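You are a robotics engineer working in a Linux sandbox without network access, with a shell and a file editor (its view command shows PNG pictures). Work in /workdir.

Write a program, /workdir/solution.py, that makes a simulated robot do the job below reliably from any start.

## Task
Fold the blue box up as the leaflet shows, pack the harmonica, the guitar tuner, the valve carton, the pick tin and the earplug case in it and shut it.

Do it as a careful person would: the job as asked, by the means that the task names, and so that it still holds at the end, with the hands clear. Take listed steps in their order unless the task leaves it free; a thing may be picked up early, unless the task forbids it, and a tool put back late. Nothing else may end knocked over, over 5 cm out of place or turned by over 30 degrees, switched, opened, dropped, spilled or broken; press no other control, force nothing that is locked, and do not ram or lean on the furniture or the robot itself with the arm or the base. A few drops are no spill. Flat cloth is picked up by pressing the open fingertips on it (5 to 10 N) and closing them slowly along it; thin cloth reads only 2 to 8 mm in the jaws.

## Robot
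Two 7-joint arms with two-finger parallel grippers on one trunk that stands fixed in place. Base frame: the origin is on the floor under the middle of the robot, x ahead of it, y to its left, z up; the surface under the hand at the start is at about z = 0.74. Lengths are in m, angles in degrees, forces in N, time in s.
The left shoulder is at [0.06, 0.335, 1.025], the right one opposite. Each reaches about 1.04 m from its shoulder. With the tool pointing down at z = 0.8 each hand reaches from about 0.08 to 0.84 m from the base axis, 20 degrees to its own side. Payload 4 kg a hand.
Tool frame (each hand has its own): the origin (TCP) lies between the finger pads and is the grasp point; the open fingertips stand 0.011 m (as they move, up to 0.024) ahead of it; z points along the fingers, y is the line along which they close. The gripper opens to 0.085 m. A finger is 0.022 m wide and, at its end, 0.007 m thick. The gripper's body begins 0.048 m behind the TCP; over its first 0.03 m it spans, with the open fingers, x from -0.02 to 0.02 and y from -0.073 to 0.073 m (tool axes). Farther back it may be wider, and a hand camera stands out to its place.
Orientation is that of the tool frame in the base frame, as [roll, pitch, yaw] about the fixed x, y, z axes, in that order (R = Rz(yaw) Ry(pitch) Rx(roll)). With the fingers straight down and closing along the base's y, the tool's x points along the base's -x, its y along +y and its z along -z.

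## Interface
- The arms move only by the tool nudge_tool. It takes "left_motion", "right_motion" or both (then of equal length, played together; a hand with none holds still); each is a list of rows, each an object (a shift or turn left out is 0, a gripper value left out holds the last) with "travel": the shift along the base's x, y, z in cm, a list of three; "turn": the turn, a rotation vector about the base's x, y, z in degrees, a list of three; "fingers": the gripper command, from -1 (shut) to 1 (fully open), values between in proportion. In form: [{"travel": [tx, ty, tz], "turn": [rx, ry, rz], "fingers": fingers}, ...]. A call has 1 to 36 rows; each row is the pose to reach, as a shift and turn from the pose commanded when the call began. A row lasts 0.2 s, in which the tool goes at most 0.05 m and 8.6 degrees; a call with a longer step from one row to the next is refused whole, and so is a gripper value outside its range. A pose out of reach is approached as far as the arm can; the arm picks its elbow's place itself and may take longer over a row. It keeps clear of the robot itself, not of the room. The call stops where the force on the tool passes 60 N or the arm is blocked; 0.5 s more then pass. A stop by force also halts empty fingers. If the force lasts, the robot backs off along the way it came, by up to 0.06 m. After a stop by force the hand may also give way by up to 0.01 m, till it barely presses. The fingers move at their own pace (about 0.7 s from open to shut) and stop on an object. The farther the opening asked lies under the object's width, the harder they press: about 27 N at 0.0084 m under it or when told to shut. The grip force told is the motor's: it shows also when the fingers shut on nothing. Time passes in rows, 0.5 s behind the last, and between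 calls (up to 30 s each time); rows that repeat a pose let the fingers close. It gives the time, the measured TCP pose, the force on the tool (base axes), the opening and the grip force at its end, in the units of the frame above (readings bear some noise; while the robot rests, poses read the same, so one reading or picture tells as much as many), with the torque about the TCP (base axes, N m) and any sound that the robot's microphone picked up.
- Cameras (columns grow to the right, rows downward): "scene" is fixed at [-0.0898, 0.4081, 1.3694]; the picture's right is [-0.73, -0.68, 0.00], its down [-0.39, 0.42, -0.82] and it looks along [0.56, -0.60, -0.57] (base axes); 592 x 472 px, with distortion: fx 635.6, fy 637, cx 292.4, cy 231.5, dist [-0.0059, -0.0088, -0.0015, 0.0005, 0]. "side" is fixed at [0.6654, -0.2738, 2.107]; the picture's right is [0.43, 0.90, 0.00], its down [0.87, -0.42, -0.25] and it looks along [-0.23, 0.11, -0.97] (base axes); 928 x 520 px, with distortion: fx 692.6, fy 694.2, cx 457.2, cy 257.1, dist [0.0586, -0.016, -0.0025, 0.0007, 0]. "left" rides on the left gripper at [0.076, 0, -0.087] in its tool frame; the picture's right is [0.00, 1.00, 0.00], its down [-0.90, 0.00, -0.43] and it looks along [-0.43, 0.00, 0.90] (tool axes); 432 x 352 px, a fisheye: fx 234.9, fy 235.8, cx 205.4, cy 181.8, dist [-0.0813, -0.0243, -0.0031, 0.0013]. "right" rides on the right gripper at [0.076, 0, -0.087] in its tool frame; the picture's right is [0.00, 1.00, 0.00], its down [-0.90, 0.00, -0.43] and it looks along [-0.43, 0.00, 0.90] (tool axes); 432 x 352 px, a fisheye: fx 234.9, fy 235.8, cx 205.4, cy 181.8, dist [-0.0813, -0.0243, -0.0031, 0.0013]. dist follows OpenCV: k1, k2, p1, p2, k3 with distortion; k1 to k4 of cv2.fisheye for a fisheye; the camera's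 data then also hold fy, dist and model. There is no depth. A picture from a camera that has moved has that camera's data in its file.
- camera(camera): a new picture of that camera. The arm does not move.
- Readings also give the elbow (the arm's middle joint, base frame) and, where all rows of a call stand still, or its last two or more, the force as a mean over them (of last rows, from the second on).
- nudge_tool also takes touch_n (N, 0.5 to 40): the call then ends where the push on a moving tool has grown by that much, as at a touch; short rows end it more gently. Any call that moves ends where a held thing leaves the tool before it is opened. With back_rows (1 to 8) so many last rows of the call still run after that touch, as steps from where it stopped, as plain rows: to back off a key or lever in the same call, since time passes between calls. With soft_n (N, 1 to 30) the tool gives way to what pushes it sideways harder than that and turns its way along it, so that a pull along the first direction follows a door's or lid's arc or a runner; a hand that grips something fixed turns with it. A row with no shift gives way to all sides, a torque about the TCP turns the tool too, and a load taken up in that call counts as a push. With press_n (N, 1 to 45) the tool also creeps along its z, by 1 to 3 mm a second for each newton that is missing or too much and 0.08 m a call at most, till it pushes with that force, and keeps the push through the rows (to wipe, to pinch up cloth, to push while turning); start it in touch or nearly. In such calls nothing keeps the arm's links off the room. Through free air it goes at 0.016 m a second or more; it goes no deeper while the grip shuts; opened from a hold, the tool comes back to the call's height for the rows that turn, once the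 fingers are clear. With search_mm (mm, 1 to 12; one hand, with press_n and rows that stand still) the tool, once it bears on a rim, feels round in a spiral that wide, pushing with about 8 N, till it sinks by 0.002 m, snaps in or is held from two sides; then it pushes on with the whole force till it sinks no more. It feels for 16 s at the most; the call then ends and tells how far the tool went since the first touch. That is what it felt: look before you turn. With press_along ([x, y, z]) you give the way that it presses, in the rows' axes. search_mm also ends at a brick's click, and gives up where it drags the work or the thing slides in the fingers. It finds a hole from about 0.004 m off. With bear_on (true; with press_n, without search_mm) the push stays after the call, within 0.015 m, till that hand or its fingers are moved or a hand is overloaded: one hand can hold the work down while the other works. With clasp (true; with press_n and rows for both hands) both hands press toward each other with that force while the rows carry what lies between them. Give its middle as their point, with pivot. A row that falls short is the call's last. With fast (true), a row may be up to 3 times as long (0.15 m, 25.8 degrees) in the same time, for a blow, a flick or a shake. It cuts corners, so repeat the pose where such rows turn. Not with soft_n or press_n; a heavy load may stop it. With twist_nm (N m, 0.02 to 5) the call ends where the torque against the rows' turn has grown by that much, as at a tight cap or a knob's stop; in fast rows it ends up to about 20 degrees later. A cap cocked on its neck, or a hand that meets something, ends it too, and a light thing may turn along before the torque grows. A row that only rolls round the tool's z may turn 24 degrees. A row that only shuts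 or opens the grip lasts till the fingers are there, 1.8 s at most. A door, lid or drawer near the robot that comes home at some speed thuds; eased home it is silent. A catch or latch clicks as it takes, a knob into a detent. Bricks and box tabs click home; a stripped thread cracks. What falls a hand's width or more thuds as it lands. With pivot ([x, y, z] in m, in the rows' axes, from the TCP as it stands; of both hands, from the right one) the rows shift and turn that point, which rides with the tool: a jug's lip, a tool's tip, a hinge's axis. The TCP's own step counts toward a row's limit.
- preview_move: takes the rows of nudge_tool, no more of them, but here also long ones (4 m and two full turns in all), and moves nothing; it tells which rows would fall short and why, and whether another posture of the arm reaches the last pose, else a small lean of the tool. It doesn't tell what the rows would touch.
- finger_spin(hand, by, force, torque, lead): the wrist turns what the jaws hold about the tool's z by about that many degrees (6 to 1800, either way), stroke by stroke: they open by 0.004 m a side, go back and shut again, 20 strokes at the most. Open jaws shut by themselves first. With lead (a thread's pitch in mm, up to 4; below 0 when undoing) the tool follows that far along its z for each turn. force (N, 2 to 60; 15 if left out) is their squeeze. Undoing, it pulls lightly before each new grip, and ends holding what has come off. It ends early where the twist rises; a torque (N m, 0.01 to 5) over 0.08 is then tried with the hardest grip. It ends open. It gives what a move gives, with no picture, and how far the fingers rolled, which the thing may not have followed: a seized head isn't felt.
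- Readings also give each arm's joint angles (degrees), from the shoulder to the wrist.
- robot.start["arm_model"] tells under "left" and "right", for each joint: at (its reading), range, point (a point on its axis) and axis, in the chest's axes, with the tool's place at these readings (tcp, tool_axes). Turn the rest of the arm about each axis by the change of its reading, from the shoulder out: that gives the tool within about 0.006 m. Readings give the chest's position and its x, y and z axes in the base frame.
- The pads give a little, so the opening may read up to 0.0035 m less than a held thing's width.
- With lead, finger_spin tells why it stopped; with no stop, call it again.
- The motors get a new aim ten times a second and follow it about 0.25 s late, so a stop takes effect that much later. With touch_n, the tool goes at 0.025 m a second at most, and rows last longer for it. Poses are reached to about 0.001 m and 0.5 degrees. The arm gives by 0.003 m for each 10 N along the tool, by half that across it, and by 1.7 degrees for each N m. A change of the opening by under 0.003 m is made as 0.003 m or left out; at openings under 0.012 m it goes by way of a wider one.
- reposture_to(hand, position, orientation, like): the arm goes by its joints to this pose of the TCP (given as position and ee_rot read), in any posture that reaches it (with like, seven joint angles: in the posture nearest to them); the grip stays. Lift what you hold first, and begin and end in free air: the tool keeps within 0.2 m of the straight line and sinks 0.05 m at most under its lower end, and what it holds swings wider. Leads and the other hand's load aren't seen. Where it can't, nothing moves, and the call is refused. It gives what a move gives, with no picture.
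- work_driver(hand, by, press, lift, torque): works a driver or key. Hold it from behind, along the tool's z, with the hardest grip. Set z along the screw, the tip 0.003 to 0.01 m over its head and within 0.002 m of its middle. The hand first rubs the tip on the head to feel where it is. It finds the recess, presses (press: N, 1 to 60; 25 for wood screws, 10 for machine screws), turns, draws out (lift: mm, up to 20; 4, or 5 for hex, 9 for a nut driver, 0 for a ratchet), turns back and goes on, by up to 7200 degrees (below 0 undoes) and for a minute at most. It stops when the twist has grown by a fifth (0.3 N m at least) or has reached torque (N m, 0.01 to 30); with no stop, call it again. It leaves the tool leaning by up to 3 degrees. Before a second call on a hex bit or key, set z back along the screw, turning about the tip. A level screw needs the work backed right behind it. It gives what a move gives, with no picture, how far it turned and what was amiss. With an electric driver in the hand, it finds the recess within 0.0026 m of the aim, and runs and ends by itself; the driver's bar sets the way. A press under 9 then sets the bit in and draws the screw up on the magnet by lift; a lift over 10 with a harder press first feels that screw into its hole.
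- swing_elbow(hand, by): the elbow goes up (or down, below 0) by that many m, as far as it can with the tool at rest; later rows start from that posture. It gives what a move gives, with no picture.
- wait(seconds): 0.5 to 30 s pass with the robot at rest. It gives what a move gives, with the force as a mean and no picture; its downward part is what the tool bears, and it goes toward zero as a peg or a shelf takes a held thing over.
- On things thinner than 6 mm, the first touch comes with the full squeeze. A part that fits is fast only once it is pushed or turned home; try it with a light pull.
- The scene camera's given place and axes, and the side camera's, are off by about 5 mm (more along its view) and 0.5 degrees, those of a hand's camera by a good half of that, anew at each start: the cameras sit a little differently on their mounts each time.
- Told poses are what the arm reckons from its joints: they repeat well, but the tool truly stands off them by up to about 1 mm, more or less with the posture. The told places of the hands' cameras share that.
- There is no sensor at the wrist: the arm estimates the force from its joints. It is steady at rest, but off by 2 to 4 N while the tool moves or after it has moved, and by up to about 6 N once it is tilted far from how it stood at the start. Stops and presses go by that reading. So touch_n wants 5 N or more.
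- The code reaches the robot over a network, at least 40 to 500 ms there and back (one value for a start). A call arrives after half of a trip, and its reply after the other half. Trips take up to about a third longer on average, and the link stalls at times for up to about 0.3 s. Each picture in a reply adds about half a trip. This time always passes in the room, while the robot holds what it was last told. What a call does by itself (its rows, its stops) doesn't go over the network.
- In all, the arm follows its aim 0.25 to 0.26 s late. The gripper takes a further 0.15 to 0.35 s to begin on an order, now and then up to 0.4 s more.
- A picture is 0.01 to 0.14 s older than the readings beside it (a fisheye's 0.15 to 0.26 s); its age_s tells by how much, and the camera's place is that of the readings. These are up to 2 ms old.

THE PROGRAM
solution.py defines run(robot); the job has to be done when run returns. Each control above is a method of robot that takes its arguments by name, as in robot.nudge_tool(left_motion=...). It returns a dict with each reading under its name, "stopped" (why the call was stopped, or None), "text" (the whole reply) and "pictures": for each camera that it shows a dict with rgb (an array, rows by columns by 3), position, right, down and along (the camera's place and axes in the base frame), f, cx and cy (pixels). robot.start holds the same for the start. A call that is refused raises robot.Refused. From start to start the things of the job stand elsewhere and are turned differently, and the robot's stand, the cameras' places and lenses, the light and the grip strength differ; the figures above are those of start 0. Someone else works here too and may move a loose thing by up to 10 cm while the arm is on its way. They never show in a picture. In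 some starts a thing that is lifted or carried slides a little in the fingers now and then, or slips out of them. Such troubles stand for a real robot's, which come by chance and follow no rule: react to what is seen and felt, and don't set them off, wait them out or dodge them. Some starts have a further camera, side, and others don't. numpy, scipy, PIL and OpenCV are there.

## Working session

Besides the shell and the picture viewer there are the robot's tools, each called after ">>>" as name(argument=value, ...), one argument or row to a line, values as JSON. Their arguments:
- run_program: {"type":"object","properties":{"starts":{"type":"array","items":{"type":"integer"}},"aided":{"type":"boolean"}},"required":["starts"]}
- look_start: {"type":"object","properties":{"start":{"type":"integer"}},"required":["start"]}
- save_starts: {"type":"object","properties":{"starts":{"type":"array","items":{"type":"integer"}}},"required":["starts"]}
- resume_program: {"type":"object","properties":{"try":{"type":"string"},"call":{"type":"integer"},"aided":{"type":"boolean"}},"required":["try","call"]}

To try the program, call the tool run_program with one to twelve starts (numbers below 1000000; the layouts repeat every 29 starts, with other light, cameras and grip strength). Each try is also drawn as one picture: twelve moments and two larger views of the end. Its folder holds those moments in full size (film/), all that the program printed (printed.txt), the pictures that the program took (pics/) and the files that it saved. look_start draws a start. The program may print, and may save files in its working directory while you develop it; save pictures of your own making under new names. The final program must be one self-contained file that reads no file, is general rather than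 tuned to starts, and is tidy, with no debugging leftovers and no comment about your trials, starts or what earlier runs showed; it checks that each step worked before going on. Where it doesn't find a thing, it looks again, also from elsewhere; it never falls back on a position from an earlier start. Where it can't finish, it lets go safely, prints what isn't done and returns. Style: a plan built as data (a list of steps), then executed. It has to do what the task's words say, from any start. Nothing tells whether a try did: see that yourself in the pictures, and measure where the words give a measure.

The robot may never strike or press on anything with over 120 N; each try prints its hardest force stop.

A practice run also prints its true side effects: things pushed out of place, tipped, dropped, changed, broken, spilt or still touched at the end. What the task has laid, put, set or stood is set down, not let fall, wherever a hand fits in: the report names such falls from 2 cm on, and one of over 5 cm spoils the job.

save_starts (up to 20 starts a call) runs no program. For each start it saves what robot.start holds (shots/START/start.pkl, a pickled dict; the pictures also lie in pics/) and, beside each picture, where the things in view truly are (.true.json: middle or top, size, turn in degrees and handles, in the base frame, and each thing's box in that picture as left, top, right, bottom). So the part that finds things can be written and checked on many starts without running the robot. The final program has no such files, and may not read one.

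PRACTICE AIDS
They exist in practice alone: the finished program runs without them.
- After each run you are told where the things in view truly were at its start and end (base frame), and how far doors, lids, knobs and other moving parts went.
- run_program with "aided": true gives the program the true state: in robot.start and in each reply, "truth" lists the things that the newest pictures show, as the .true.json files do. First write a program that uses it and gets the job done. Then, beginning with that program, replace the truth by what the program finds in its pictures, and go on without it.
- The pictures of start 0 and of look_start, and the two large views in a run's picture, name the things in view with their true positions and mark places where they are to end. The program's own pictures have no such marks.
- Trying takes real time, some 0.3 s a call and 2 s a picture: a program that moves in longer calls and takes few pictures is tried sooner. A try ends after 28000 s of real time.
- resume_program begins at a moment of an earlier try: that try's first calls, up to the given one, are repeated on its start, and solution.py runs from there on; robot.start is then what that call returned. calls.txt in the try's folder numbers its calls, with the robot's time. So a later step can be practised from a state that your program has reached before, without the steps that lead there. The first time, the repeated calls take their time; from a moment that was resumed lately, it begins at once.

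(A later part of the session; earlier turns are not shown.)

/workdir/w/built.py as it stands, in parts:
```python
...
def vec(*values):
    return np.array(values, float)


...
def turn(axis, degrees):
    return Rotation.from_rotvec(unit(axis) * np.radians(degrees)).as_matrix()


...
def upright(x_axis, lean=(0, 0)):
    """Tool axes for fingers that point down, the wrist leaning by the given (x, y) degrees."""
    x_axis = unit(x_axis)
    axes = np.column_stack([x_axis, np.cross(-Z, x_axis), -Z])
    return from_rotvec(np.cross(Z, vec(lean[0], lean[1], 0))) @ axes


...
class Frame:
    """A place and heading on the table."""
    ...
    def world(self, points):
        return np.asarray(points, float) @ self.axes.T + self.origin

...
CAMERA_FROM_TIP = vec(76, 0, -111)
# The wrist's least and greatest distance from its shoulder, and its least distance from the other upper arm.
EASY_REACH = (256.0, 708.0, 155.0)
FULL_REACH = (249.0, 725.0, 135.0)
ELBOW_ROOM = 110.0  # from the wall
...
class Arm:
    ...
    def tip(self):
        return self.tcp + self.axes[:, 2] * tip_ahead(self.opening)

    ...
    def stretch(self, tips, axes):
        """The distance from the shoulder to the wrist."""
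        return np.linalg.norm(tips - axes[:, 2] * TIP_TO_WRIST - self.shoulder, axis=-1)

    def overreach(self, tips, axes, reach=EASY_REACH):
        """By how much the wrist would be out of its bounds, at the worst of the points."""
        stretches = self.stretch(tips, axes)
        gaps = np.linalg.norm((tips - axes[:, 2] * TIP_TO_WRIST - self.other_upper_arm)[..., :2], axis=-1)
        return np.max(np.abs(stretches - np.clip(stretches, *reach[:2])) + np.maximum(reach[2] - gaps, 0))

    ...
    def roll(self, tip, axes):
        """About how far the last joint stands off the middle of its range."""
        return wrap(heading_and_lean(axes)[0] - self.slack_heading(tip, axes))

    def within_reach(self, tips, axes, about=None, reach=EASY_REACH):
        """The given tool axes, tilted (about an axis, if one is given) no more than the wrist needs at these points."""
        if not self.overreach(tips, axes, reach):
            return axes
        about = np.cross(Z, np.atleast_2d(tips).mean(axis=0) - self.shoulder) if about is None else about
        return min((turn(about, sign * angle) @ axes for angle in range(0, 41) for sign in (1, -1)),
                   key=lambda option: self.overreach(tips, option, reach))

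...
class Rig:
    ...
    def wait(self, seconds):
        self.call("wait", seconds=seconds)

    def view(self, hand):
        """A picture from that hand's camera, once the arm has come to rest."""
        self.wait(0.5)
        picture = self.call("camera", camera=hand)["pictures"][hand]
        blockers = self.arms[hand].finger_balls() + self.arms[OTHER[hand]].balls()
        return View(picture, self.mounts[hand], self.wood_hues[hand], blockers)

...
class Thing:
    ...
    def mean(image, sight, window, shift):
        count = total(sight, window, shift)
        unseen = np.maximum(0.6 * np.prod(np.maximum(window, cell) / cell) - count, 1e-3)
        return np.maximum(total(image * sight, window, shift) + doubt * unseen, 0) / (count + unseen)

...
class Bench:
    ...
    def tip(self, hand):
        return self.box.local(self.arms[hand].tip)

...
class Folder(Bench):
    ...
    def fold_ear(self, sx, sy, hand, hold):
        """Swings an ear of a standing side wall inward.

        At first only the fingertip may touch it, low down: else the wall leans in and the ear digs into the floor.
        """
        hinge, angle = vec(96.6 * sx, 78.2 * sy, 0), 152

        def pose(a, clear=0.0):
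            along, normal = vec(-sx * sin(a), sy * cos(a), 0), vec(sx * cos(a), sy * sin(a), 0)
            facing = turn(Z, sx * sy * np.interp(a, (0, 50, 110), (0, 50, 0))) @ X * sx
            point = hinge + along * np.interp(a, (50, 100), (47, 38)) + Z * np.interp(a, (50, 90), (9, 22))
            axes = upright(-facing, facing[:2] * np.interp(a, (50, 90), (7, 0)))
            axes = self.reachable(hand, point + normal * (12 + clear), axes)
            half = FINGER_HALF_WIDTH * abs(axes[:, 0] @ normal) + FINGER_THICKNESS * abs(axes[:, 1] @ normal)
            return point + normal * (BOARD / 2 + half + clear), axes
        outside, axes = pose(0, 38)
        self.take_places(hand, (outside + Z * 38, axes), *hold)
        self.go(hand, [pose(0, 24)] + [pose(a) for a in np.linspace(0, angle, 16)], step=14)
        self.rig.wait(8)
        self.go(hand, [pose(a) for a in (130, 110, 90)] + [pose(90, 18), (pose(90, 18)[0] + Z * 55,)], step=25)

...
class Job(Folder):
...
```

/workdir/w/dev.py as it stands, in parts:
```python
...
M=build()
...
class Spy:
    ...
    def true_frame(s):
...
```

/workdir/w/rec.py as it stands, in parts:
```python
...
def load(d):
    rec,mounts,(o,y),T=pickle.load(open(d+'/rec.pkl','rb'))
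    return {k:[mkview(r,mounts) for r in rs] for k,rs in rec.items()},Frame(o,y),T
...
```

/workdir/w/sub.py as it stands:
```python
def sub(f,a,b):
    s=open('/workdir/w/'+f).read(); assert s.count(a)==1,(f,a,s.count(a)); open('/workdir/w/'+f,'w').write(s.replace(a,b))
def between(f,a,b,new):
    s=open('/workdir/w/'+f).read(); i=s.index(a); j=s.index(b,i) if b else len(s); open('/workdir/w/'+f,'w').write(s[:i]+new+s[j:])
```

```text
truly, at the end (base frame, m): blue box middle [0.468, -0.157, 0.741], turned -179.0 degrees; harmonica middle [0.47, -0.209, 0.752], turned -178.0 degrees; blue box inside top [0.468, -0.159, 0.743], turned -179.0 degrees; guitar tuner middle [0.492, -0.141, 0.751], turned 90.0 degrees; valve carton middle [0.444, -0.142, 0.755], turned 91.0 degrees; pick tin middle [0.406, -0.157, 0.752], turned 91.0 degrees; earplug case middle [0.529, -0.154, 0.752], turned -89.0 degrees; blue box wall top middle [0.466, -0.079, 0.795], turned to 89.8 degrees (shut 90.0, open 0.0); blue box front wall middle [0.466, -0.075, 0.768], turned to 89.5 degrees (shut 90.0, open 0.0); blue box lid flap middle [0.466, -0.086, 0.772], turned to 86.0 degrees (shut 90.0, open 0.0); blue box inner wall middle [0.466, -0.082, 0.768], turned to 90.7 degrees (shut 90.0, open 0.0); blue box lid middle [0.468, -0.164, 0.794], turned to 92.5 degrees (shut 90.0, open 0.0); blue box right front ear middle [0.399, -0.08, 0.768], turned to 89.6 degrees (shut 90.0, open 0.0); blue box left front ear middle [0.533, -0.077, 0.768], turned to 89.6 degrees (shut 90.0, open 0.0); blue box back wall middle [0.47, -0.24, 0.768], turned to 87.7 degrees (shut 90.0, open 0.0); blue box right back ear middle [0.403, -0.237, 0.768], turned to 89.5 degrees (shut 90.0, open 0.0)
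truly, parts that move: blue box right side turns from 90 (shut) to 0 (open) degrees: 0 at the start, 0 to 146 on the way, 89.6 at the end; blue box right back ear turns from 90 (shut) to 0 (open) degrees: 0 at the start, -27.2 to 147.9 on the way, 89.5 at the end; blue box back wall turns from 90 (shut) to 0 (open) degrees: -0 at the start, -0.5 to 90.5 on the way, 87.7 at the end; blue box right front ear turns from 90 (shut) to 0 (open) degrees: -0 at the start, -27.2 to 148.2 on the way, 89.6 at the end; blue box right lid wing turns from 90 (shut) to 0 (open) degrees: 0 at the start, 0 to 163.9 on the way, 97.8 at the end; blue box front wall turns from 90 (shut) to 0 (open) degrees: -0 at the start, -0.2 to 90.5 on the way, 89.5 at the end; blue box lid turns from 90 (shut) to 0 (open) degrees: 0 at the start, -0.2 to 92.5 on the way, 92.5 at the end; blue box wall top turns from 90 (shut) to 0 (open) degrees: -0 at the start, -0 to 95 on the way, 89.8 at the end
pack the pick tin: the left hand was stopped: stopped in row 5 (left hand): the held thing left the tool; the commanded pose is now the measured one; it is not seen in its place
The box is folded, packed and shut.

start 236: the program ran to its end; ended at 1353 s after 509 calls; force stops 0; side effects: none; picture: runs/084_start236/film.png
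truly, at the start (base frame, m): blue box middle [0.447, -0.155, 0.741], turned 160.0 degrees; harmonica middle [0.464, 0.22, 0.749], turned -112.0 degrees; blue box inside top [0.447, -0.157, 0.743], turned 160.0 degrees; guitar tuner middle [0.714, 0.23, 0.748], turned -170.0 degrees; valve carton middle [0.425, 0.341, 0.752], turned 114.0 degrees; pick tin middle [0.356, 0.138, 0.749], turned 169.0 degrees; earplug case middle [0.643, 0.299, 0.749], turned -119.0 degrees; folded orange t-shirt middle [0.463, 0.54, 0.771], turned -89.0 degrees; folded orange t-shirt middle [0.473, 0.544, 0.75], turned -91.0 degrees; blue box front wall middle [0.484, -0.053, 0.741], turned to -0.0 degrees (shut 90.0, open 0.0); blue box wall top middle [0.494, -0.025, 0.741], turned to -0.0 degrees (shut 90.0, open 0.0); orange t-shirt middle [0.715, 0.494, 0.778], its own corners (two of the hem, then the upper outer ends) [[0.703, 0.475, 0.745], [0.712, 0.527, 0.746], [0.686, 0.583, 0.745], [0.776, 0.445, 0.745]], the middle of its top edge [0.708, 0.52, 0.813], 18% lying open; blue box inner wall middle [0.504, 0.002, 0.741], turned to -0.0 degrees (shut 90.0, open 0.0); blue box right front ear middle [0.368, -0.012, 0.741], turned to -0.0 degrees (shut 90.0, open 0.0); blue box right side middle [0.331, -0.113, 0.741], turned to 0.0 degrees (shut 90.0, open 0.0); blue box left front ear middle [0.599, -0.096, 0.741], turned to -0.0 degrees (shut 90.0, open 0.0)
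truly, at the end (base frame, m): blue box middle [0.472, -0.126, 0.741], turned -178.0 degrees; harmonica middle [0.474, -0.177, 0.752], turned 2.0 degrees; blue box inside top [0.472, -0.128, 0.743], turned -178.0 degrees; guitar tuner middle [0.496, -0.109, 0.751], turned 91.0 degrees; valve carton middle [0.448, -0.11, 0.755], turned 91.0 degrees; pick tin middle [0.409, -0.126, 0.752], turned -89.0 degrees; earplug case middle [0.533, -0.122, 0.752], turned -88.0 degrees; blue box wall top middle [0.468, -0.048, 0.794], turned to 90.9 degrees (shut 90.0, open 0.0); blue box front wall middle [0.468, -0.044, 0.768], turned to 89.5 degrees (shut 90.0, open 0.0); blue box inner wall middle [0.469, -0.051, 0.768], turned to 89.6 degrees (shut 90.0, open 0.0); blue box lid flap middle [0.469, -0.055, 0.77], turned to 85.4 degrees (shut 90.0, open 0.0); blue box lid middle [0.472, -0.133, 0.793], turned to 93.0 degrees (shut 90.0, open 0.0); blue box right front ear middle [0.401, -0.05, 0.768], turned to 89.6 degrees (shut 90.0, open 0.0); blue box left front ear middle [0.536, -0.045, 0.768], turned to 89.6 degrees (shut 90.0, open 0.0); blue box back wall middle [0.475, -0.209, 0.768], turned to 87.7 degrees (shut 90.0, open 0.0); blue box left back ear middle [0.542, -0.202, 0.768], turned to 89.5 degrees (shut 90.0, open 0.0)
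truly, parts that move: blue box front wall turns from 90 (shut) to 0 (open) degrees: -0 at the start, -0.2 to 90.5 on the way, 89.5 at the end; blue box wall top turns from 90 (shut) to 0 (open) degrees: -0 at the start, -0 to 95 on the way, 90.9 at the end; blue box inner wall turns from 90 (shut) to 0 (open) degrees: -0 at the start, -0 to 154.9 on the way, 89.6 at the end; blue box right front ear turns from 90 (shut) to 0 (open) degrees: -0 at the start, -27.9 to 147.5 on the way, 89.6 at the end; blue box right side turns from 90 (shut) to 0 (open) degrees: 0 at the start, 0 to 146.8 on the way, 89.6 at the end; blue box left front ear turns from 90 (shut) to 0 (open) degrees: -0 at the start, -27.9 to 146.8 on the way, 89.6 at the end; blue box left side turns from 90 (shut) to 0 (open) degrees: 0 at the start, 0 to 146.5 on the way, 89.6 at the end; blue box back wall turns from 90 (shut) to 0 (open) degrees: -0 at the start, -0.3 to 90.5 on the way, 87.7 at the end
The box is folded, packed and shut.

start 237: the program ran to its end; ended at 1357 s after 522 calls; force stops 0; side effects: none; picture: runs/084_start237/film.png
truly, at the start (base frame, m): blue box middle [0.45, -0.14, 0.741], turned 160.0 degrees; harmonica middle [0.352, 0.144, 0.749], turned 111.0 degrees; blue box inside top [0.449, -0.142, 0.743], turned 160.0 degrees; guitar tuner middle [0.634, 0.181, 0.748], turned -34.0 degrees; valve carton middle [0.553, 0.195, 0.752], turned -82.0 degrees; pick tin middle [0.392, 0.251, 0.749], turned -125.0 degrees; earplug case middle [0.487, 0.146, 0.749], turned 44.0 degrees; orange t-shirt middle [0.665, 0.444, 0.778], its own corners (two of the hem, then the upper outer ends) [[0.653, 0.425, 0.745], [0.662, 0.477, 0.746],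 [0.636, 0.533, 0.745], [0.726, 0.395, 0.745]], the middle of its top edge [0.658, 0.47, 0.813], 18% lying open; card tray middle [0.665, 0.455, 0.762], turned -90.0 degrees; blue box front wall middle [0.486, -0.038, 0.741], turned to -0.0 degrees (shut 90.0, open 0.0); folded orange t-shirt middle [0.413, 0.49, 0.771], turned -89.0 degrees; blue box wall top middle [0.496, -0.01, 0.741], turned to -0.0 degrees (shut 90.0, open 0.0); blue box right side middle [0.334, -0.099, 0.741], turned to 0.0 degrees (shut 90.0, open 0.0); blue box inner wall middle [0.506, 0.018, 0.741], turned to -0.0 degrees (shut 90.0, open 0.0); folded orange t-shirt middle [0.423, 0.494, 0.75], turned -91.0 degrees; blue box right front ear middle [0.37, 0.002, 0.741], turned to -0.0 degrees (shut 90.0, open 0.0)
truly, at the end (base frame, m): blue box middle [0.471, -0.155, 0.741], turned -177.0 degrees; harmonica middle [0.471, -0.206, 0.752], turned -177.0 degrees; blue box inside top [0.471, -0.157, 0.743], turned -177.0 degrees; guitar tuner middle [0.496, -0.133, 0.751], turned -87.0 degrees; valve carton middle [0.447, -0.136, 0.755], turned -87.0 degrees; pick tin middle [0.413, -0.156, 0.752], turned -87.0 degrees; earplug case middle [0.532, -0.15, 0.752], turned 93.0 degrees; blue box wall top middle [0.467, -0.077, 0.795], turned to 90.3 degrees (shut 90.0, open 0.0); blue box front wall middle [0.467, -0.073, 0.768], turned to 89.5 degrees (shut 90.0, open 0.0); blue box inner wall middle [0.467, -0.08, 0.768], turned to 90.2 degrees (shut 90.0, open 0.0); blue box lid flap middle [0.467, -0.084, 0.772], turned to 85.9 degrees (shut 90.0, open 0.0); blue box lid middle [0.471, -0.162, 0.794], turned to 92.6 degrees (shut 90.0, open 0.0); blue box right front ear middle [0.4,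 -0.08, 0.768], turned to 89.6 degrees (shut 90.0, open 0.0); blue box left front ear middle [0.534, -0.073, 0.768], turned to 89.6 degrees (shut 90.0, open 0.0); blue box back wall middle [0.475, -0.237, 0.768], turned to 87.7 degrees (shut 90.0, open 0.0); blue box right back ear middle [0.408, -0.237, 0.768], turned to 89.5 degrees (shut 90.0, open 0.0)
truly, parts that move: blue box front wall turns from 90 (shut) to 0 (open) degrees: -0 at the start, -0.2 to 90.5 on the way, 89.5 at the end; blue box wall top turns from 90 (shut) to 0 (open) degrees: -0 at the start, -0 to 95 on the way, 90.3 at the end; blue box right side turns from 90 (shut) to 0 (open) degrees: 0 at the start, 0 to 146.8 on the way, 89.6 at the end; blue box inner wall turns from 90 (shut) to 0 (open) degrees: -0 at the start, -0 to 154.9 on the way, 90.2 at the end; blue box right front ear turns from 90 (shut) to 0 (open) degrees: -0 at the start, -27.9 to 146.5 on the way, 89.6 at the end; blue box back wall turns from 90 (shut) to 0 (open) degrees: -0 at the start, -0.4 to 90.5 on the way, 87.7 at the end; blue box left side turns from 90 (shut) to 0 (open) degrees: 0 at the start, 0 to 146.6 on the way, 89.6 at the end; blue box left front ear turns from 90 (shut) to 0 (open) degrees: -0 at the start, -27.9 to 146.5 on the way, 89.6 at the end
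roll the inner wall in and lock it: the left hand was stopped: stopped in row 2 (left hand): the held thing left the tool; the commanded pose is now the measured one; the front wall stands at 51 degrees
The box is folded, packed and shut.

start 238: the program ran to its end; ended at 1410 s after 508 calls; force stops 0; side effects: none; picture: runs/084_start238/film.png
truly, at the start (base frame, m): blue box middle [0.417, -0.084, 0.741], turned -177.0 degrees; harmonica middle [0.444, 0.328, 0.749], turned -118.0 degrees; blue box inside top [0.417, -0.086, 0.743], turned -177.0 degrees; guitar tuner middle [0.537, 0.329, 0.748], turned 120.0 degrees; valve carton middle [0.466, 0.191, 0.752], turned -62.0 degrees; pick tin middle [0.55, 0.139, 0.749], turned 91.0 degrees; earplug case middle [0.689, 0.13, 0.749], turned -82.0 degrees; blue box left side middle [0.54, -0.079, 0.741], turned to 0.0 degrees (shut 90.0, open 0.0); blue box front wall middle [0.412, 0.024, 0.741], turned to -0.0 degrees (shut 90.0, open 0.0); blue box left front ear middle [0.535, 0.029, 0.741], turned to -0.0 degrees (shut 90.0, open 0.0); blue box wall top middle [0.41, 0.054, 0.741], turned to -0.0 degrees (shut 90.0, open 0.0); blue box back wall middle [0.422, -0.193, 0.741], turned to -0.0 degrees (shut 90.0, open 0.0); blue box inner wall middle [0.409, 0.083, 0.741], turned to -0.0 degrees (shut 90.0, open 0.0); blue box left back ear middle [0.545, -0.186, 0.741], turned to 0.0 degrees (shut 90.0, open 0.0); blue box right side middle [0.294, -0.09, 0.741], turned to -0.0 degrees (shut 90.0, open 0.0); blue box right front ear middle [0.289, 0.017, 0.741], turned to -0.0 degrees (shut 90.0, open 0.0)
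truly, at the end (base frame, m): blue box middle [0.471, -0.078, 0.741], turned -177.0 degrees; harmonica middle [0.472, -0.13, 0.752], turned -177.0 degrees; blue box inside top [0.471, -0.08, 0.743], turned -177.0 degrees; guitar tuner middle [0.495, -0.06, 0.751], turned 93.0 degrees; valve carton middle [0.448, -0.062, 0.755], turned -88.0 degrees; pick tin middle [0.408, -0.081, 0.752], turned 93.0 degrees; earplug case middle [0.532, -0.075, 0.752], turned -87.0 degrees; blue box wall top middle [0.467, 0.0, 0.794], turned to 90.6 degrees (shut 90.0, open 0.0); blue box front wall middle [0.467, 0.004, 0.768], turned to 89.5 degrees (shut 90.0, open 0.0); blue box inner wall middle [0.467, -0.003, 0.768], turned to 89.9 degrees (shut 90.0, open 0.0); blue box lid flap middle [0.468, -0.007, 0.77], turned to 85.4 degrees (shut 90.0, open 0.0); blue box lid middle [0.471, -0.085, 0.793], turned to 93.1 degrees (shut 90.0, open 0.0); blue box right front ear middle [0.4, -0.003, 0.768], turned to 89.6 degrees (shut 90.0, open 0.0); blue box left front ear middle [0.534, 0.004, 0.768], turned to 89.6 degrees (shut 90.0, open 0.0); blue box back wall middle [0.475, -0.161, 0.768], turned to 87.7 degrees (shut 90.0, open 0.0); blue box right back ear middle [0.408, -0.16, 0.768], turned to 89.5 degrees (shut 90.0, open 0.0)
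truly, parts that move: blue box left side turns from 90 (shut) to 0 (open) degrees: 0 at the start, 0 to 145.6 on the way, 89.6 at the end; blue box front wall turns from 90 (shut) to 0 (open) degrees: -0 at the start, -0.2 to 90.6 on the way, 89.5 at the end; blue box left front ear turns from 90 (shut) to 0 (open) degrees: -0 at the start, -26.1 to 147.1 on the way, 89.6 at the end; blue box wall top turns from 90 (shut) to 0 (open) degrees: -0 at the start, -0 to 95 on the way, 90.6 at the end; blue box back wall turns from 90 (shut) to 0 (open) degrees: -0 at the start, -0.4 to 90.4 on the way, 87.7 at the end; blue box inner wall turns from 90 (shut) to 0 (open) degrees: -0 at the start, -0 to 154.8 on the way, 89.9 at the end; blue box left back ear turns from 90 (shut) to 0 (open) degrees: 0 at the start, -26.1 to 148.2 on the way, 89.5 at the end; blue box right side turns from 90 (shut) to 0 (open) degrees: -0 at the start, -0 to 146.9 on the way, 89.6 at the end
The box is folded, packed and shut.
```

View /workdir/runs/084_start227/film.png

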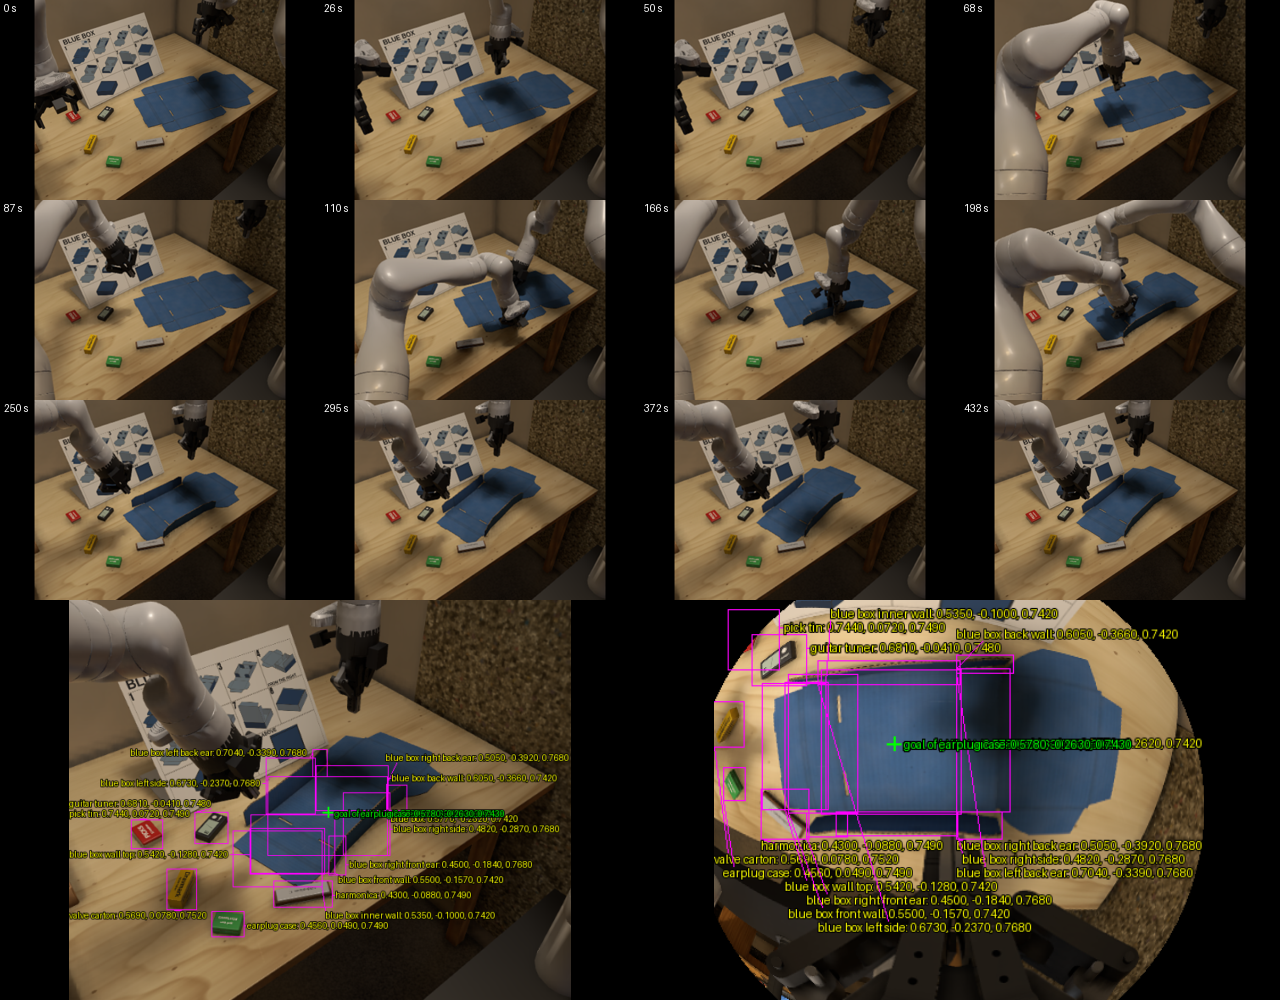

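```bash
cd /workdir/w; sed -n '96,122p' ../runs/084_start227/calls.txt | tr '\n' ';'; echo; for r in ../runs/0[4-7]*_start{24,53,82,111}; do [ -f $r/log.txt ] && { echo $r; grep -E '^## box' $r/log.txt | cut -c1-22 | uniq | head -12 | tr '\n' ' '; echo; grep -E '^== ' $r/log.txt | tail -1 | cut -c1-40; }; done
```

```text
96 251.2 s camera;97 256.7 s nudge_tool;98 258.9 s nudge_tool;99 261.2 s nudge_tool;100 262.9 s nudge_tool;101 264.3 s nudge_tool;102 268.0 s nudge_tool;103 269.1 s wait;104 269.3 s camera;105 270.6 s wait;106 270.7 s camera;107 278.4 s nudge_tool;108 279.8 s nudge_tool;109 285.7 s nudge_tool;110 286.7 s nudge_tool;111 291.6 s reposture_to;112 294.6 s nudge_tool;113 295.8 s wait;114 295.9 s camera;115 297.2 s wait;116 297.4 s camera;117 305.0 s nudge_tool;118 306.4 s nudge_tool;119 312.3 s nudge_tool;120 313.4 s nudge_tool;121 318.2 s reposture_to;122 321.3 s nudge_tool;
../runs/056_start24
## box(557,-345,165) e ## box(558,-345,165) e ## box(545,-284,180) e ## box(542,-285,179) e ## box(574,-252,192) e ## box(574,-251,192) e ## box(574,-252,192) e ## box(574,-251,192) e ## box(573,-252,192) e ## box(477,-289,183) e ## box(478,-291,183) e ## box(470,-240,183) e 
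== 27: call 529 t=1174 wall=1732 bw=88 f
../runs/050_start53
## box(558,-347,166) e ## box(559,-347,165) e ## box(545,-287,180) e ## box(542,-288,179) e ## box(580,-254,192) e ## box(580,-255,192) e ## box(579,-255,192) e ## box(571,-229,180) e 
== 14: call 220 t=564 wall=574 fw=43 iw=
```

```bash
cd /workdir/w; cat > /workdir/solution.py <<'E'
import sys; sys.path.insert(0,'/workdir/w')
from dev import *
import dev
def run(robot):
    s=Spy(robot); s.verbose=False
    st=pickle.load(open('/workdir/shots/1/start.pkl','rb'))
    start=dict(robot.start); start.setdefault('arm_model',st['arm_model']); s.start=start
    if 'left_position' not in start: start.update(robot.wait(seconds=0.5))
    j=M.Job(s); j.rig.view(M.RIGHT); j.box=s.true_frame(); j.leaflet=M.Frame((860,-250,740),0); j.rig.wall=-700
    print(j.box.origin,j.box.yaw,np.array(st['arm_model']['right']['range']).tolist())
    call=j.rig.call
    def logged(c,**k):
        r=call(c,**k); a=j.arms['right']
        print(c,j.tip('right'),a.joints,'roll %.0f stretch %.0f'%(a.roll(a.tip,a.axes),a.stretch(a.tip,a.axes)),[l[:260] for l in r['text'].split('\n') if 'reach' in l]); return r
    j.rig.call=logged
    try: j.fold_ear(-1,1,M.RIGHT,M.FAR_HOLD)
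    except M.Failed as e: print(e)
E
```

```text
(no output)
```

>>> resume_program(
  try="084_start227",
  call=105,
  aided=true,
)

```text
start 227: the program ran to its end; ended at 279 s after 3 calls; force stops 0; side effects: none; picture: runs/085_start227/film.png
truly, at the start (base frame, m): blue box middle [0.558, -0.347, 0.741], turned 166.0 degrees; harmonica middle [0.445, -0.094, 0.749], turned 64.0 degrees; blue box inside top [0.558, -0.349, 0.743], turned 166.0 degrees; guitar tuner middle [0.681, -0.041, 0.748], turned -62.0 degrees; valve carton middle [0.569, 0.078, 0.752], turned 134.0 degrees; pick tin middle [0.744, 0.072, 0.749], turned 3.0 degrees; earplug case middle [0.456, 0.049, 0.749], turned -134.0 degrees; blue box back wall middle [0.531, -0.452, 0.741], turned to -0.0 degrees (shut 90.0, open 0.0); blue box lid middle [0.506, -0.552, 0.741], turned to 0.0 degrees (shut 90.0, open 0.0); blue box left back ear middle [0.651, -0.482, 0.741], turned to 0.0 degrees (shut 90.0, open 0.0); blue box right back ear middle [0.412, -0.421, 0.741], turned to 0.0 degrees (shut 90.0, open 0.0); folded orange t-shirt middle [0.513, 0.391, 0.771], turned -89.0 degrees; blue box left side middle [0.677, -0.378, 0.741], turned to 0.0 degrees (shut 90.0, open 0.0); blue box right side middle [0.439, -0.317, 0.741], turned to 0.0 degrees (shut 90.0, open 0.0); blue box left lid wing middle [0.614, -0.583, 0.741], turned to 0.0 degrees (shut 90.0, open 0.0); blue box right lid wing middle [0.396, -0.527, 0.741], turned to 0.0 degrees (shut 90.0, open 0.0)
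truly, at the end (base frame, m): blue box middle [0.577, -0.262, 0.742], turned -165.0 degrees; harmonica middle [0.43, -0.088, 0.749], turned 65.0 degrees; blue box inside top [0.578, -0.263, 0.743], turned -165.0 degrees; guitar tuner middle [0.681, -0.041, 0.748], turned -62.0 degrees; valve carton middle [0.569, 0.078, 0.752], turned 134.0 degrees; pick tin middle [0.744, 0.072, 0.749], turned 3.0 degrees; earplug case middle [0.456, 0.049, 0.749], turned -134.0 degrees; blue box left back ear middle [0.704, -0.339, 0.768], turned to -9.0 degrees (shut 90.0, open 0.0); blue box left lid wing middle [0.741, -0.441, 0.742], turned to 0.1 degrees (shut 90.0, open 0.0); blue box left side middle [0.673, -0.237, 0.768], turned to 85.7 degrees (shut 90.0, open 0.0); box leaflet middle [0.857, -0.206, 0.873], turned -87.0 degrees; blue box back wall middle [0.605, -0.366, 0.742], turned to -0.1 degrees (shut 90.0, open 0.0); blue box lid middle [0.631, -0.466, 0.741], turned to 0.1 degrees (shut 90.0, open 0.0); blue box inner wall middle [0.535, -0.1, 0.742], turned to -0.0 degrees (shut 90.0, open 0.0); blue box wall top middle [0.542, -0.128, 0.742], turned to -0.0 degrees (shut 90.0, open 0.0); blue box right front ear middle [0.45, -0.184, 0.768], turned to -9.8 degrees (shut 90.0, open 0.0)
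truly, parts that move: blue box back wall turns from 90 (shut) to 0 (open) degrees: -0 at the start, -0.1 to 0.1 on the way, -0.1 at the end; blue box lid turns from 90 (shut) to 0 (open) degrees: 0 at the start, -0.1 to 0.1 on the way, 0.1 at the end; blue box left back ear turns from 90 (shut) to 0 (open) degrees: 0 at the start, -21.8 to 0.1 on the way, -9 at the end; blue box right back ear turns from 90 (shut) to 0 (open) degrees: 0 at the start, -22.8 to 0.1 on the way, -9.8 at the end; blue box left side turns from 90 (shut) to 0 (open) degrees: 0 at the start, 0 to 144 on the way, 85.7 at the end; blue box right side turns from 90 (shut) to 0 (open) degrees: 0 at the start, 0 to 144.4 on the way, 86.2 at the end; blue box left lid wing turns from 90 (shut) to 0 (open) degrees: 0 at the start, 0 to 0.1 on the way, 0.1 at the end; blue box right lid wing turns from 90 (shut) to 0 (open) degrees: 0 at the start, 0 to 0 on the way, 0 at the end
[ 577.4 -261.8  740. ] -165.37347542858296 [[-175.0, 175.0], [-126.0, 126.0], [-175.0, 175.0], [2.0, 145.0], [-175.0, 175.0], [-117.0, 117.0], [-175.0, 175.0]]
nudge_tool [-145.8  125.2   92.3] [-12.7  80.4 -94.8  30.6  90.8 101.7 175. ] roll 175 stretch 705 ['right hand out of reach, approached as far as the arm can: row 26 (row 26: joint 7 at its end (1 is at the shoulder); short by 0.014 m and 2.0 degrees)']
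the right hand was stopped: out of reach
```

```bash
cd /workdir/w; python - <<'E'
from sub import sub
sub('m1_rig.py','''# The wrist's least and greatest distance from its shoulder, and its least distance from the other upper arm.
EASY_REACH = (256.0, 708.0, 155.0)
FULL_REACH = (249.0, 725.0, 135.0)''','''# The wrist's least and greatest distance from its shoulder, its least distance from the other upper arm, its most roll.
EASY_REACH = (256.0, 708.0, 155.0, 165.0)
FULL_REACH = (249.0, 725.0, 135.0, 180.0)''')
sub('m1_rig.py','''        """The given tool axes, tilted (about an axis, if one is given) no more than the wrist needs at these points."""
        if not self.overreach(tips, axes, reach):
            return axes
        about = np.cross(Z, np.atleast_2d(tips).mean(axis=0) - self.shoulder) if about is None else about
''','''        """The given tool axes, rolled and tilted (about an axis, if given) no more than the wrist needs there."""
        middle = np.atleast_2d(tips).mean(axis=0)
        roll = self.roll(middle, axes)
        axes = turn(Z, np.clip(roll, -reach[3], reach[3]) - roll) @ axes
        if not self.overreach(tips, axes, reach):
            return axes
        about = np.cross(Z, middle - self.shoulder) if about is None else about
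''')
sub('m5_fold.py','''        hinge, angle = vec(96.6 * sx, 78.2 * sy, 0), 152
''','''        hinge, angle, swing = vec(96.6 * sx, 78.2 * sy, 0), 152, 50
        swung = self.box.axes @ upright(turn(Z, sx * sy * swing) @ X * -sx)
        least = max(abs(self.arms[hand].roll(self.box.world(hinge), swung)) + swing - EASY_REACH[3], 0)
''')
sub('m5_fold.py',"np.interp(a, (0, 50, 110), (0, 50, 0))","np.interp(a, (0, 50, 110), (least, swing, least))")
E
python -c "import dev"; awk 'length>120' built.py; python - <<'E'
L=[l.split() for l in open('/workdir/runs/084_start234/calls.txt')]
L=[l for l in L if l[0].isdigit()]
o=[];p=0
for l in L:
    t=float(l[1])
    if 205<=int(l[0])<=325: o.append(f"{l[0]}{l[3][0]}{t-p:.0f}")
    p=t
print(' '.join(o))
E
```

```text
205n2 206w7 207n2 208n4 209n3 210w1 211c0 212w1 213c0 214n6 215n2 216n2 217n2 218n1 219n4 220w1 221c0 222w1 223c0 224n4 225n2 226n2 227n1 228n2 229n1 230n2 231n2 232n2 233n2 234n2 235w1 236c0 237w1 238c0 239n4 240n2 241n2 242n1 243n2 244n2 245n1 246n1 247n2 248n2 249n2 250w7 251n4 252n2 253n1 254n1 255n1 256n1 257n1 258n1 259n1 260n1 261n1 262w3 263w2 264w3 265w3 266w3 267w3 268w3 269w3 270w2 271w3 272n1 273n1 274n2 275n3 276w1 277c0 278w1 279c0 280n4 281n2 282n2 283n1 284n2 285n1 286n2 287n2 288n1 289n2 290n1 291w7 292n4 293n2 294n1 295n1 296n1 297n1 298n1 299n1 300n1 301n1 302n1 303w2 304w3 305w3 306w3 307n1 308w3 309n1 310w3 311w3 312w3 313w3 314n1 315n2 316n2 317n3 318w1 319c0 320w1 321c0 322n4 323n1 324w1 325c0
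```

>>> resume_program(
  try="084_start227",
  call=105,
  aided=true,
)

```text
start 227: the program ran to its end; ended at 299 s after 8 calls; force stops 0; side effects: spares box is still touched; picture: runs/086_start227/film.png
truly, at the start (base frame, m): blue box middle [0.558, -0.347, 0.741], turned 166.0 degrees; harmonica middle [0.445, -0.094, 0.749], turned 64.0 degrees; blue box inside top [0.558, -0.349, 0.743], turned 166.0 degrees; guitar tuner middle [0.681, -0.041, 0.748], turned -62.0 degrees; valve carton middle [0.569, 0.078, 0.752], turned 134.0 degrees; pick tin middle [0.744, 0.072, 0.749], turned 3.0 degrees; earplug case middle [0.456, 0.049, 0.749], turned -134.0 degrees; blue box back wall middle [0.531, -0.452, 0.741], turned to -0.0 degrees (shut 90.0, open 0.0); blue box lid middle [0.506, -0.552, 0.741], turned to 0.0 degrees (shut 90.0, open 0.0); blue box left back ear middle [0.651, -0.482, 0.741], turned to 0.0 degrees (shut 90.0, open 0.0); blue box right back ear middle [0.412, -0.421, 0.741], turned to 0.0 degrees (shut 90.0, open 0.0); folded orange t-shirt middle [0.513, 0.391, 0.771], turned -89.0 degrees; blue box left side middle [0.677, -0.378, 0.741], turned to 0.0 degrees (shut 90.0, open 0.0); blue box right side middle [0.439, -0.317, 0.741], turned to 0.0 degrees (shut 90.0, open 0.0); blue box left lid wing middle [0.614, -0.583, 0.741], turned to 0.0 degrees (shut 90.0, open 0.0); blue box right lid wing middle [0.396, -0.527, 0.741], turned to 0.0 degrees (shut 90.0, open 0.0)
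truly, at the end (base frame, m): blue box middle [0.577, -0.262, 0.741], turned -165.0 degrees; harmonica middle [0.43, -0.088, 0.749], turned 65.0 degrees; blue box inside top [0.578, -0.263, 0.743], turned -165.0 degrees; guitar tuner middle [0.681, -0.041, 0.748], turned -62.0 degrees; valve carton middle [0.569, 0.078, 0.752], turned 134.0 degrees; pick tin middle [0.744, 0.072, 0.749], turned 3.0 degrees; earplug case middle [0.456, 0.049, 0.749], turned -134.0 degrees; blue box front wall middle [0.55, -0.157, 0.742], turned to 0.0 degrees (shut 90.0, open 0.0); blue box left back ear middle [0.668, -0.321, 0.773], turned to 86.4 degrees (shut 90.0, open 0.0); blue box right side middle [0.482, -0.287, 0.768], turned to 86.1 degrees (shut 90.0, open 0.0); blue box right front ear middle [0.45, -0.185, 0.768], turned to -9.8 degrees (shut 90.0, open 0.0); blue box wall top middle [0.542, -0.128, 0.742], turned to -0.0 degrees (shut 90.0, open 0.0); blue box back wall middle [0.605, -0.366, 0.741], turned to 0.0 degrees (shut 90.0, open 0.0); blue box inner wall middle [0.535, -0.1, 0.742], turned to -0.0 degrees (shut 90.0, open 0.0); blue box left side middle [0.675, -0.236, 0.768], turned to 79.6 degrees (shut 90.0, open 0.0); blue box left front ear middle [0.652, -0.131, 0.767], turned to -9.0 degrees (shut 90.0, open 0.0)
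truly, parts that move: blue box back wall turns from 90 (shut) to 0 (open) degrees: -0 at the start, -0.1 to -0 on the way, 0 at the end; blue box lid turns from 90 (shut) to 0 (open) degrees: 0 at the start, 0 to 0.1 on the way, 0.1 at the end; blue box left back ear turns from 90 (shut) to 0 (open) degrees: 0 at the start, -9 to 147 on the way, 86.4 at the end; blue box right back ear turns from 90 (shut) to 0 (open) degrees: 0 at the start, -9.8 to 0 on the way, -9.8 at the end; blue box left side turns from 90 (shut) to 0 (open) degrees: 0 at the start, 0 to 85.7 on the way, 79.6 at the end; blue box right side turns from 90 (shut) to 0 (open) degrees: 0 at the start, 0 to 86.2 on the way, 86.1 at the end; blue box left lid wing turns from 90 (shut) to 0 (open) degrees: 0 at the start, 0 to 0.1 on the way, 0.1 at the end; blue box right lid wing turns from 90 (shut) to 0 (open) degrees: 0 at the start, 0 to 0 on the way, 0 at the end
[ 577.4 -261.8  740. ] -165.37347542858296 [[-175.0, 175.0], [-126.0, 126.0], [-175.0, 175.0], [2.0, 145.0], [-175.0, 175.0], [-117.0, 117.0], [-175.0, 175.0]]
nudge_tool [-149.2  125.8   48.5] [ -7.5  72.  -31.   28.9  29.7  84.7 175.4] roll 165 stretch 709 []
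nudge_tool [-148.7  125.5   48. ] [ -7.5  72.  -30.9  29.2  29.6  84.6 175.3] roll 165 stretch 709 []
nudge_tool [-148.2  125.5   48.3] [ -7.5  72.  -30.9  29.2  29.6  84.6 175.3] roll 165 stretch 708 []
nudge_tool [-66.3  51.3  23.5] [-12.5  58.2 -33.4  70.7  32.5  60.2 160.7] roll 163 stretch 598 []
wait [-66.2  51.7  23.3] [-12.6  58.2 -33.4  70.7  32.5  60.1 160.8] roll 163 stretch 597 []
nudge_tool [-56.8 108.9  78.2] [-17.1  54.1 -32.4  66.9  28.3  66.4 156.1] roll 155 stretch 611 []
```

```bash
cd /workdir; ls; cd w; wc -l m*_*.py sol_083.py; diff <(python -c "import dev" >/dev/null; cat built.py) sol_083.py
```

```text
pics
runs
shots
solution.py
start0
w
w_bak_0642
w_bak_1000
w_bak_1225
   326 m1_rig.py
   384 m2_vision.py
    90 m3_things.py
   227 m4_job.py
   280 m5_fold.py
   212 m6_pack.py
   101 m7_plan.py
  1615 sol_083.py
  3235 total
92,94c92,94
< # The wrist's least and greatest distance from its shoulder, its least distance from the other upper arm, its most roll.
< EASY_REACH = (256.0, 708.0, 155.0, 165.0)
< FULL_REACH = (249.0, 725.0, 135.0, 180.0)
---
> # The wrist's least and greatest distance from its shoulder, and its least distance from the other upper arm.
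> EASY_REACH = (256.0, 708.0, 155.0)
> FULL_REACH = (249.0, 725.0, 135.0)
199,202c199
<         """The given tool axes, rolled and tilted (about an axis, if given) no more than the wrist needs there."""
<         middle = np.atleast_2d(tips).mean(axis=0)
<         roll = self.roll(middle, axes)
<         axes = turn(Z, np.clip(roll, -reach[3], reach[3]) - roll) @ axes
---
>         """The given tool axes, tilted (about an axis, if one is given) no more than the wrist needs at these points."""
205c202
<         about = np.cross(Z, middle - self.shoulder) if about is None else about
---
>         about = np.cross(Z, np.atleast_2d(tips).mean(axis=0) - self.shoulder) if about is None else about
1145,1147c1142
<         hinge, angle, swing = vec(96.6 * sx, 78.2 * sy, 0), 152, 50
<         swung = self.box.axes @ upright(turn(Z, sx * sy * swing) @ X * -sx)
<         least = max(abs(self.arms[hand].roll(self.box.world(hinge), swung)) + swing - EASY_REACH[3], 0)
---
>         hinge, angle = vec(96.6 * sx, 78.2 * sy, 0), 152
1151c1146
<             facing = turn(Z, sx * sy * np.interp(a, (0, 50, 110), (least, swing, least))) @ X * sx
---
>             facing = turn(Z, sx * sy * np.interp(a, (0, 50, 110), (0, 50, 0))) @ X * sx
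```

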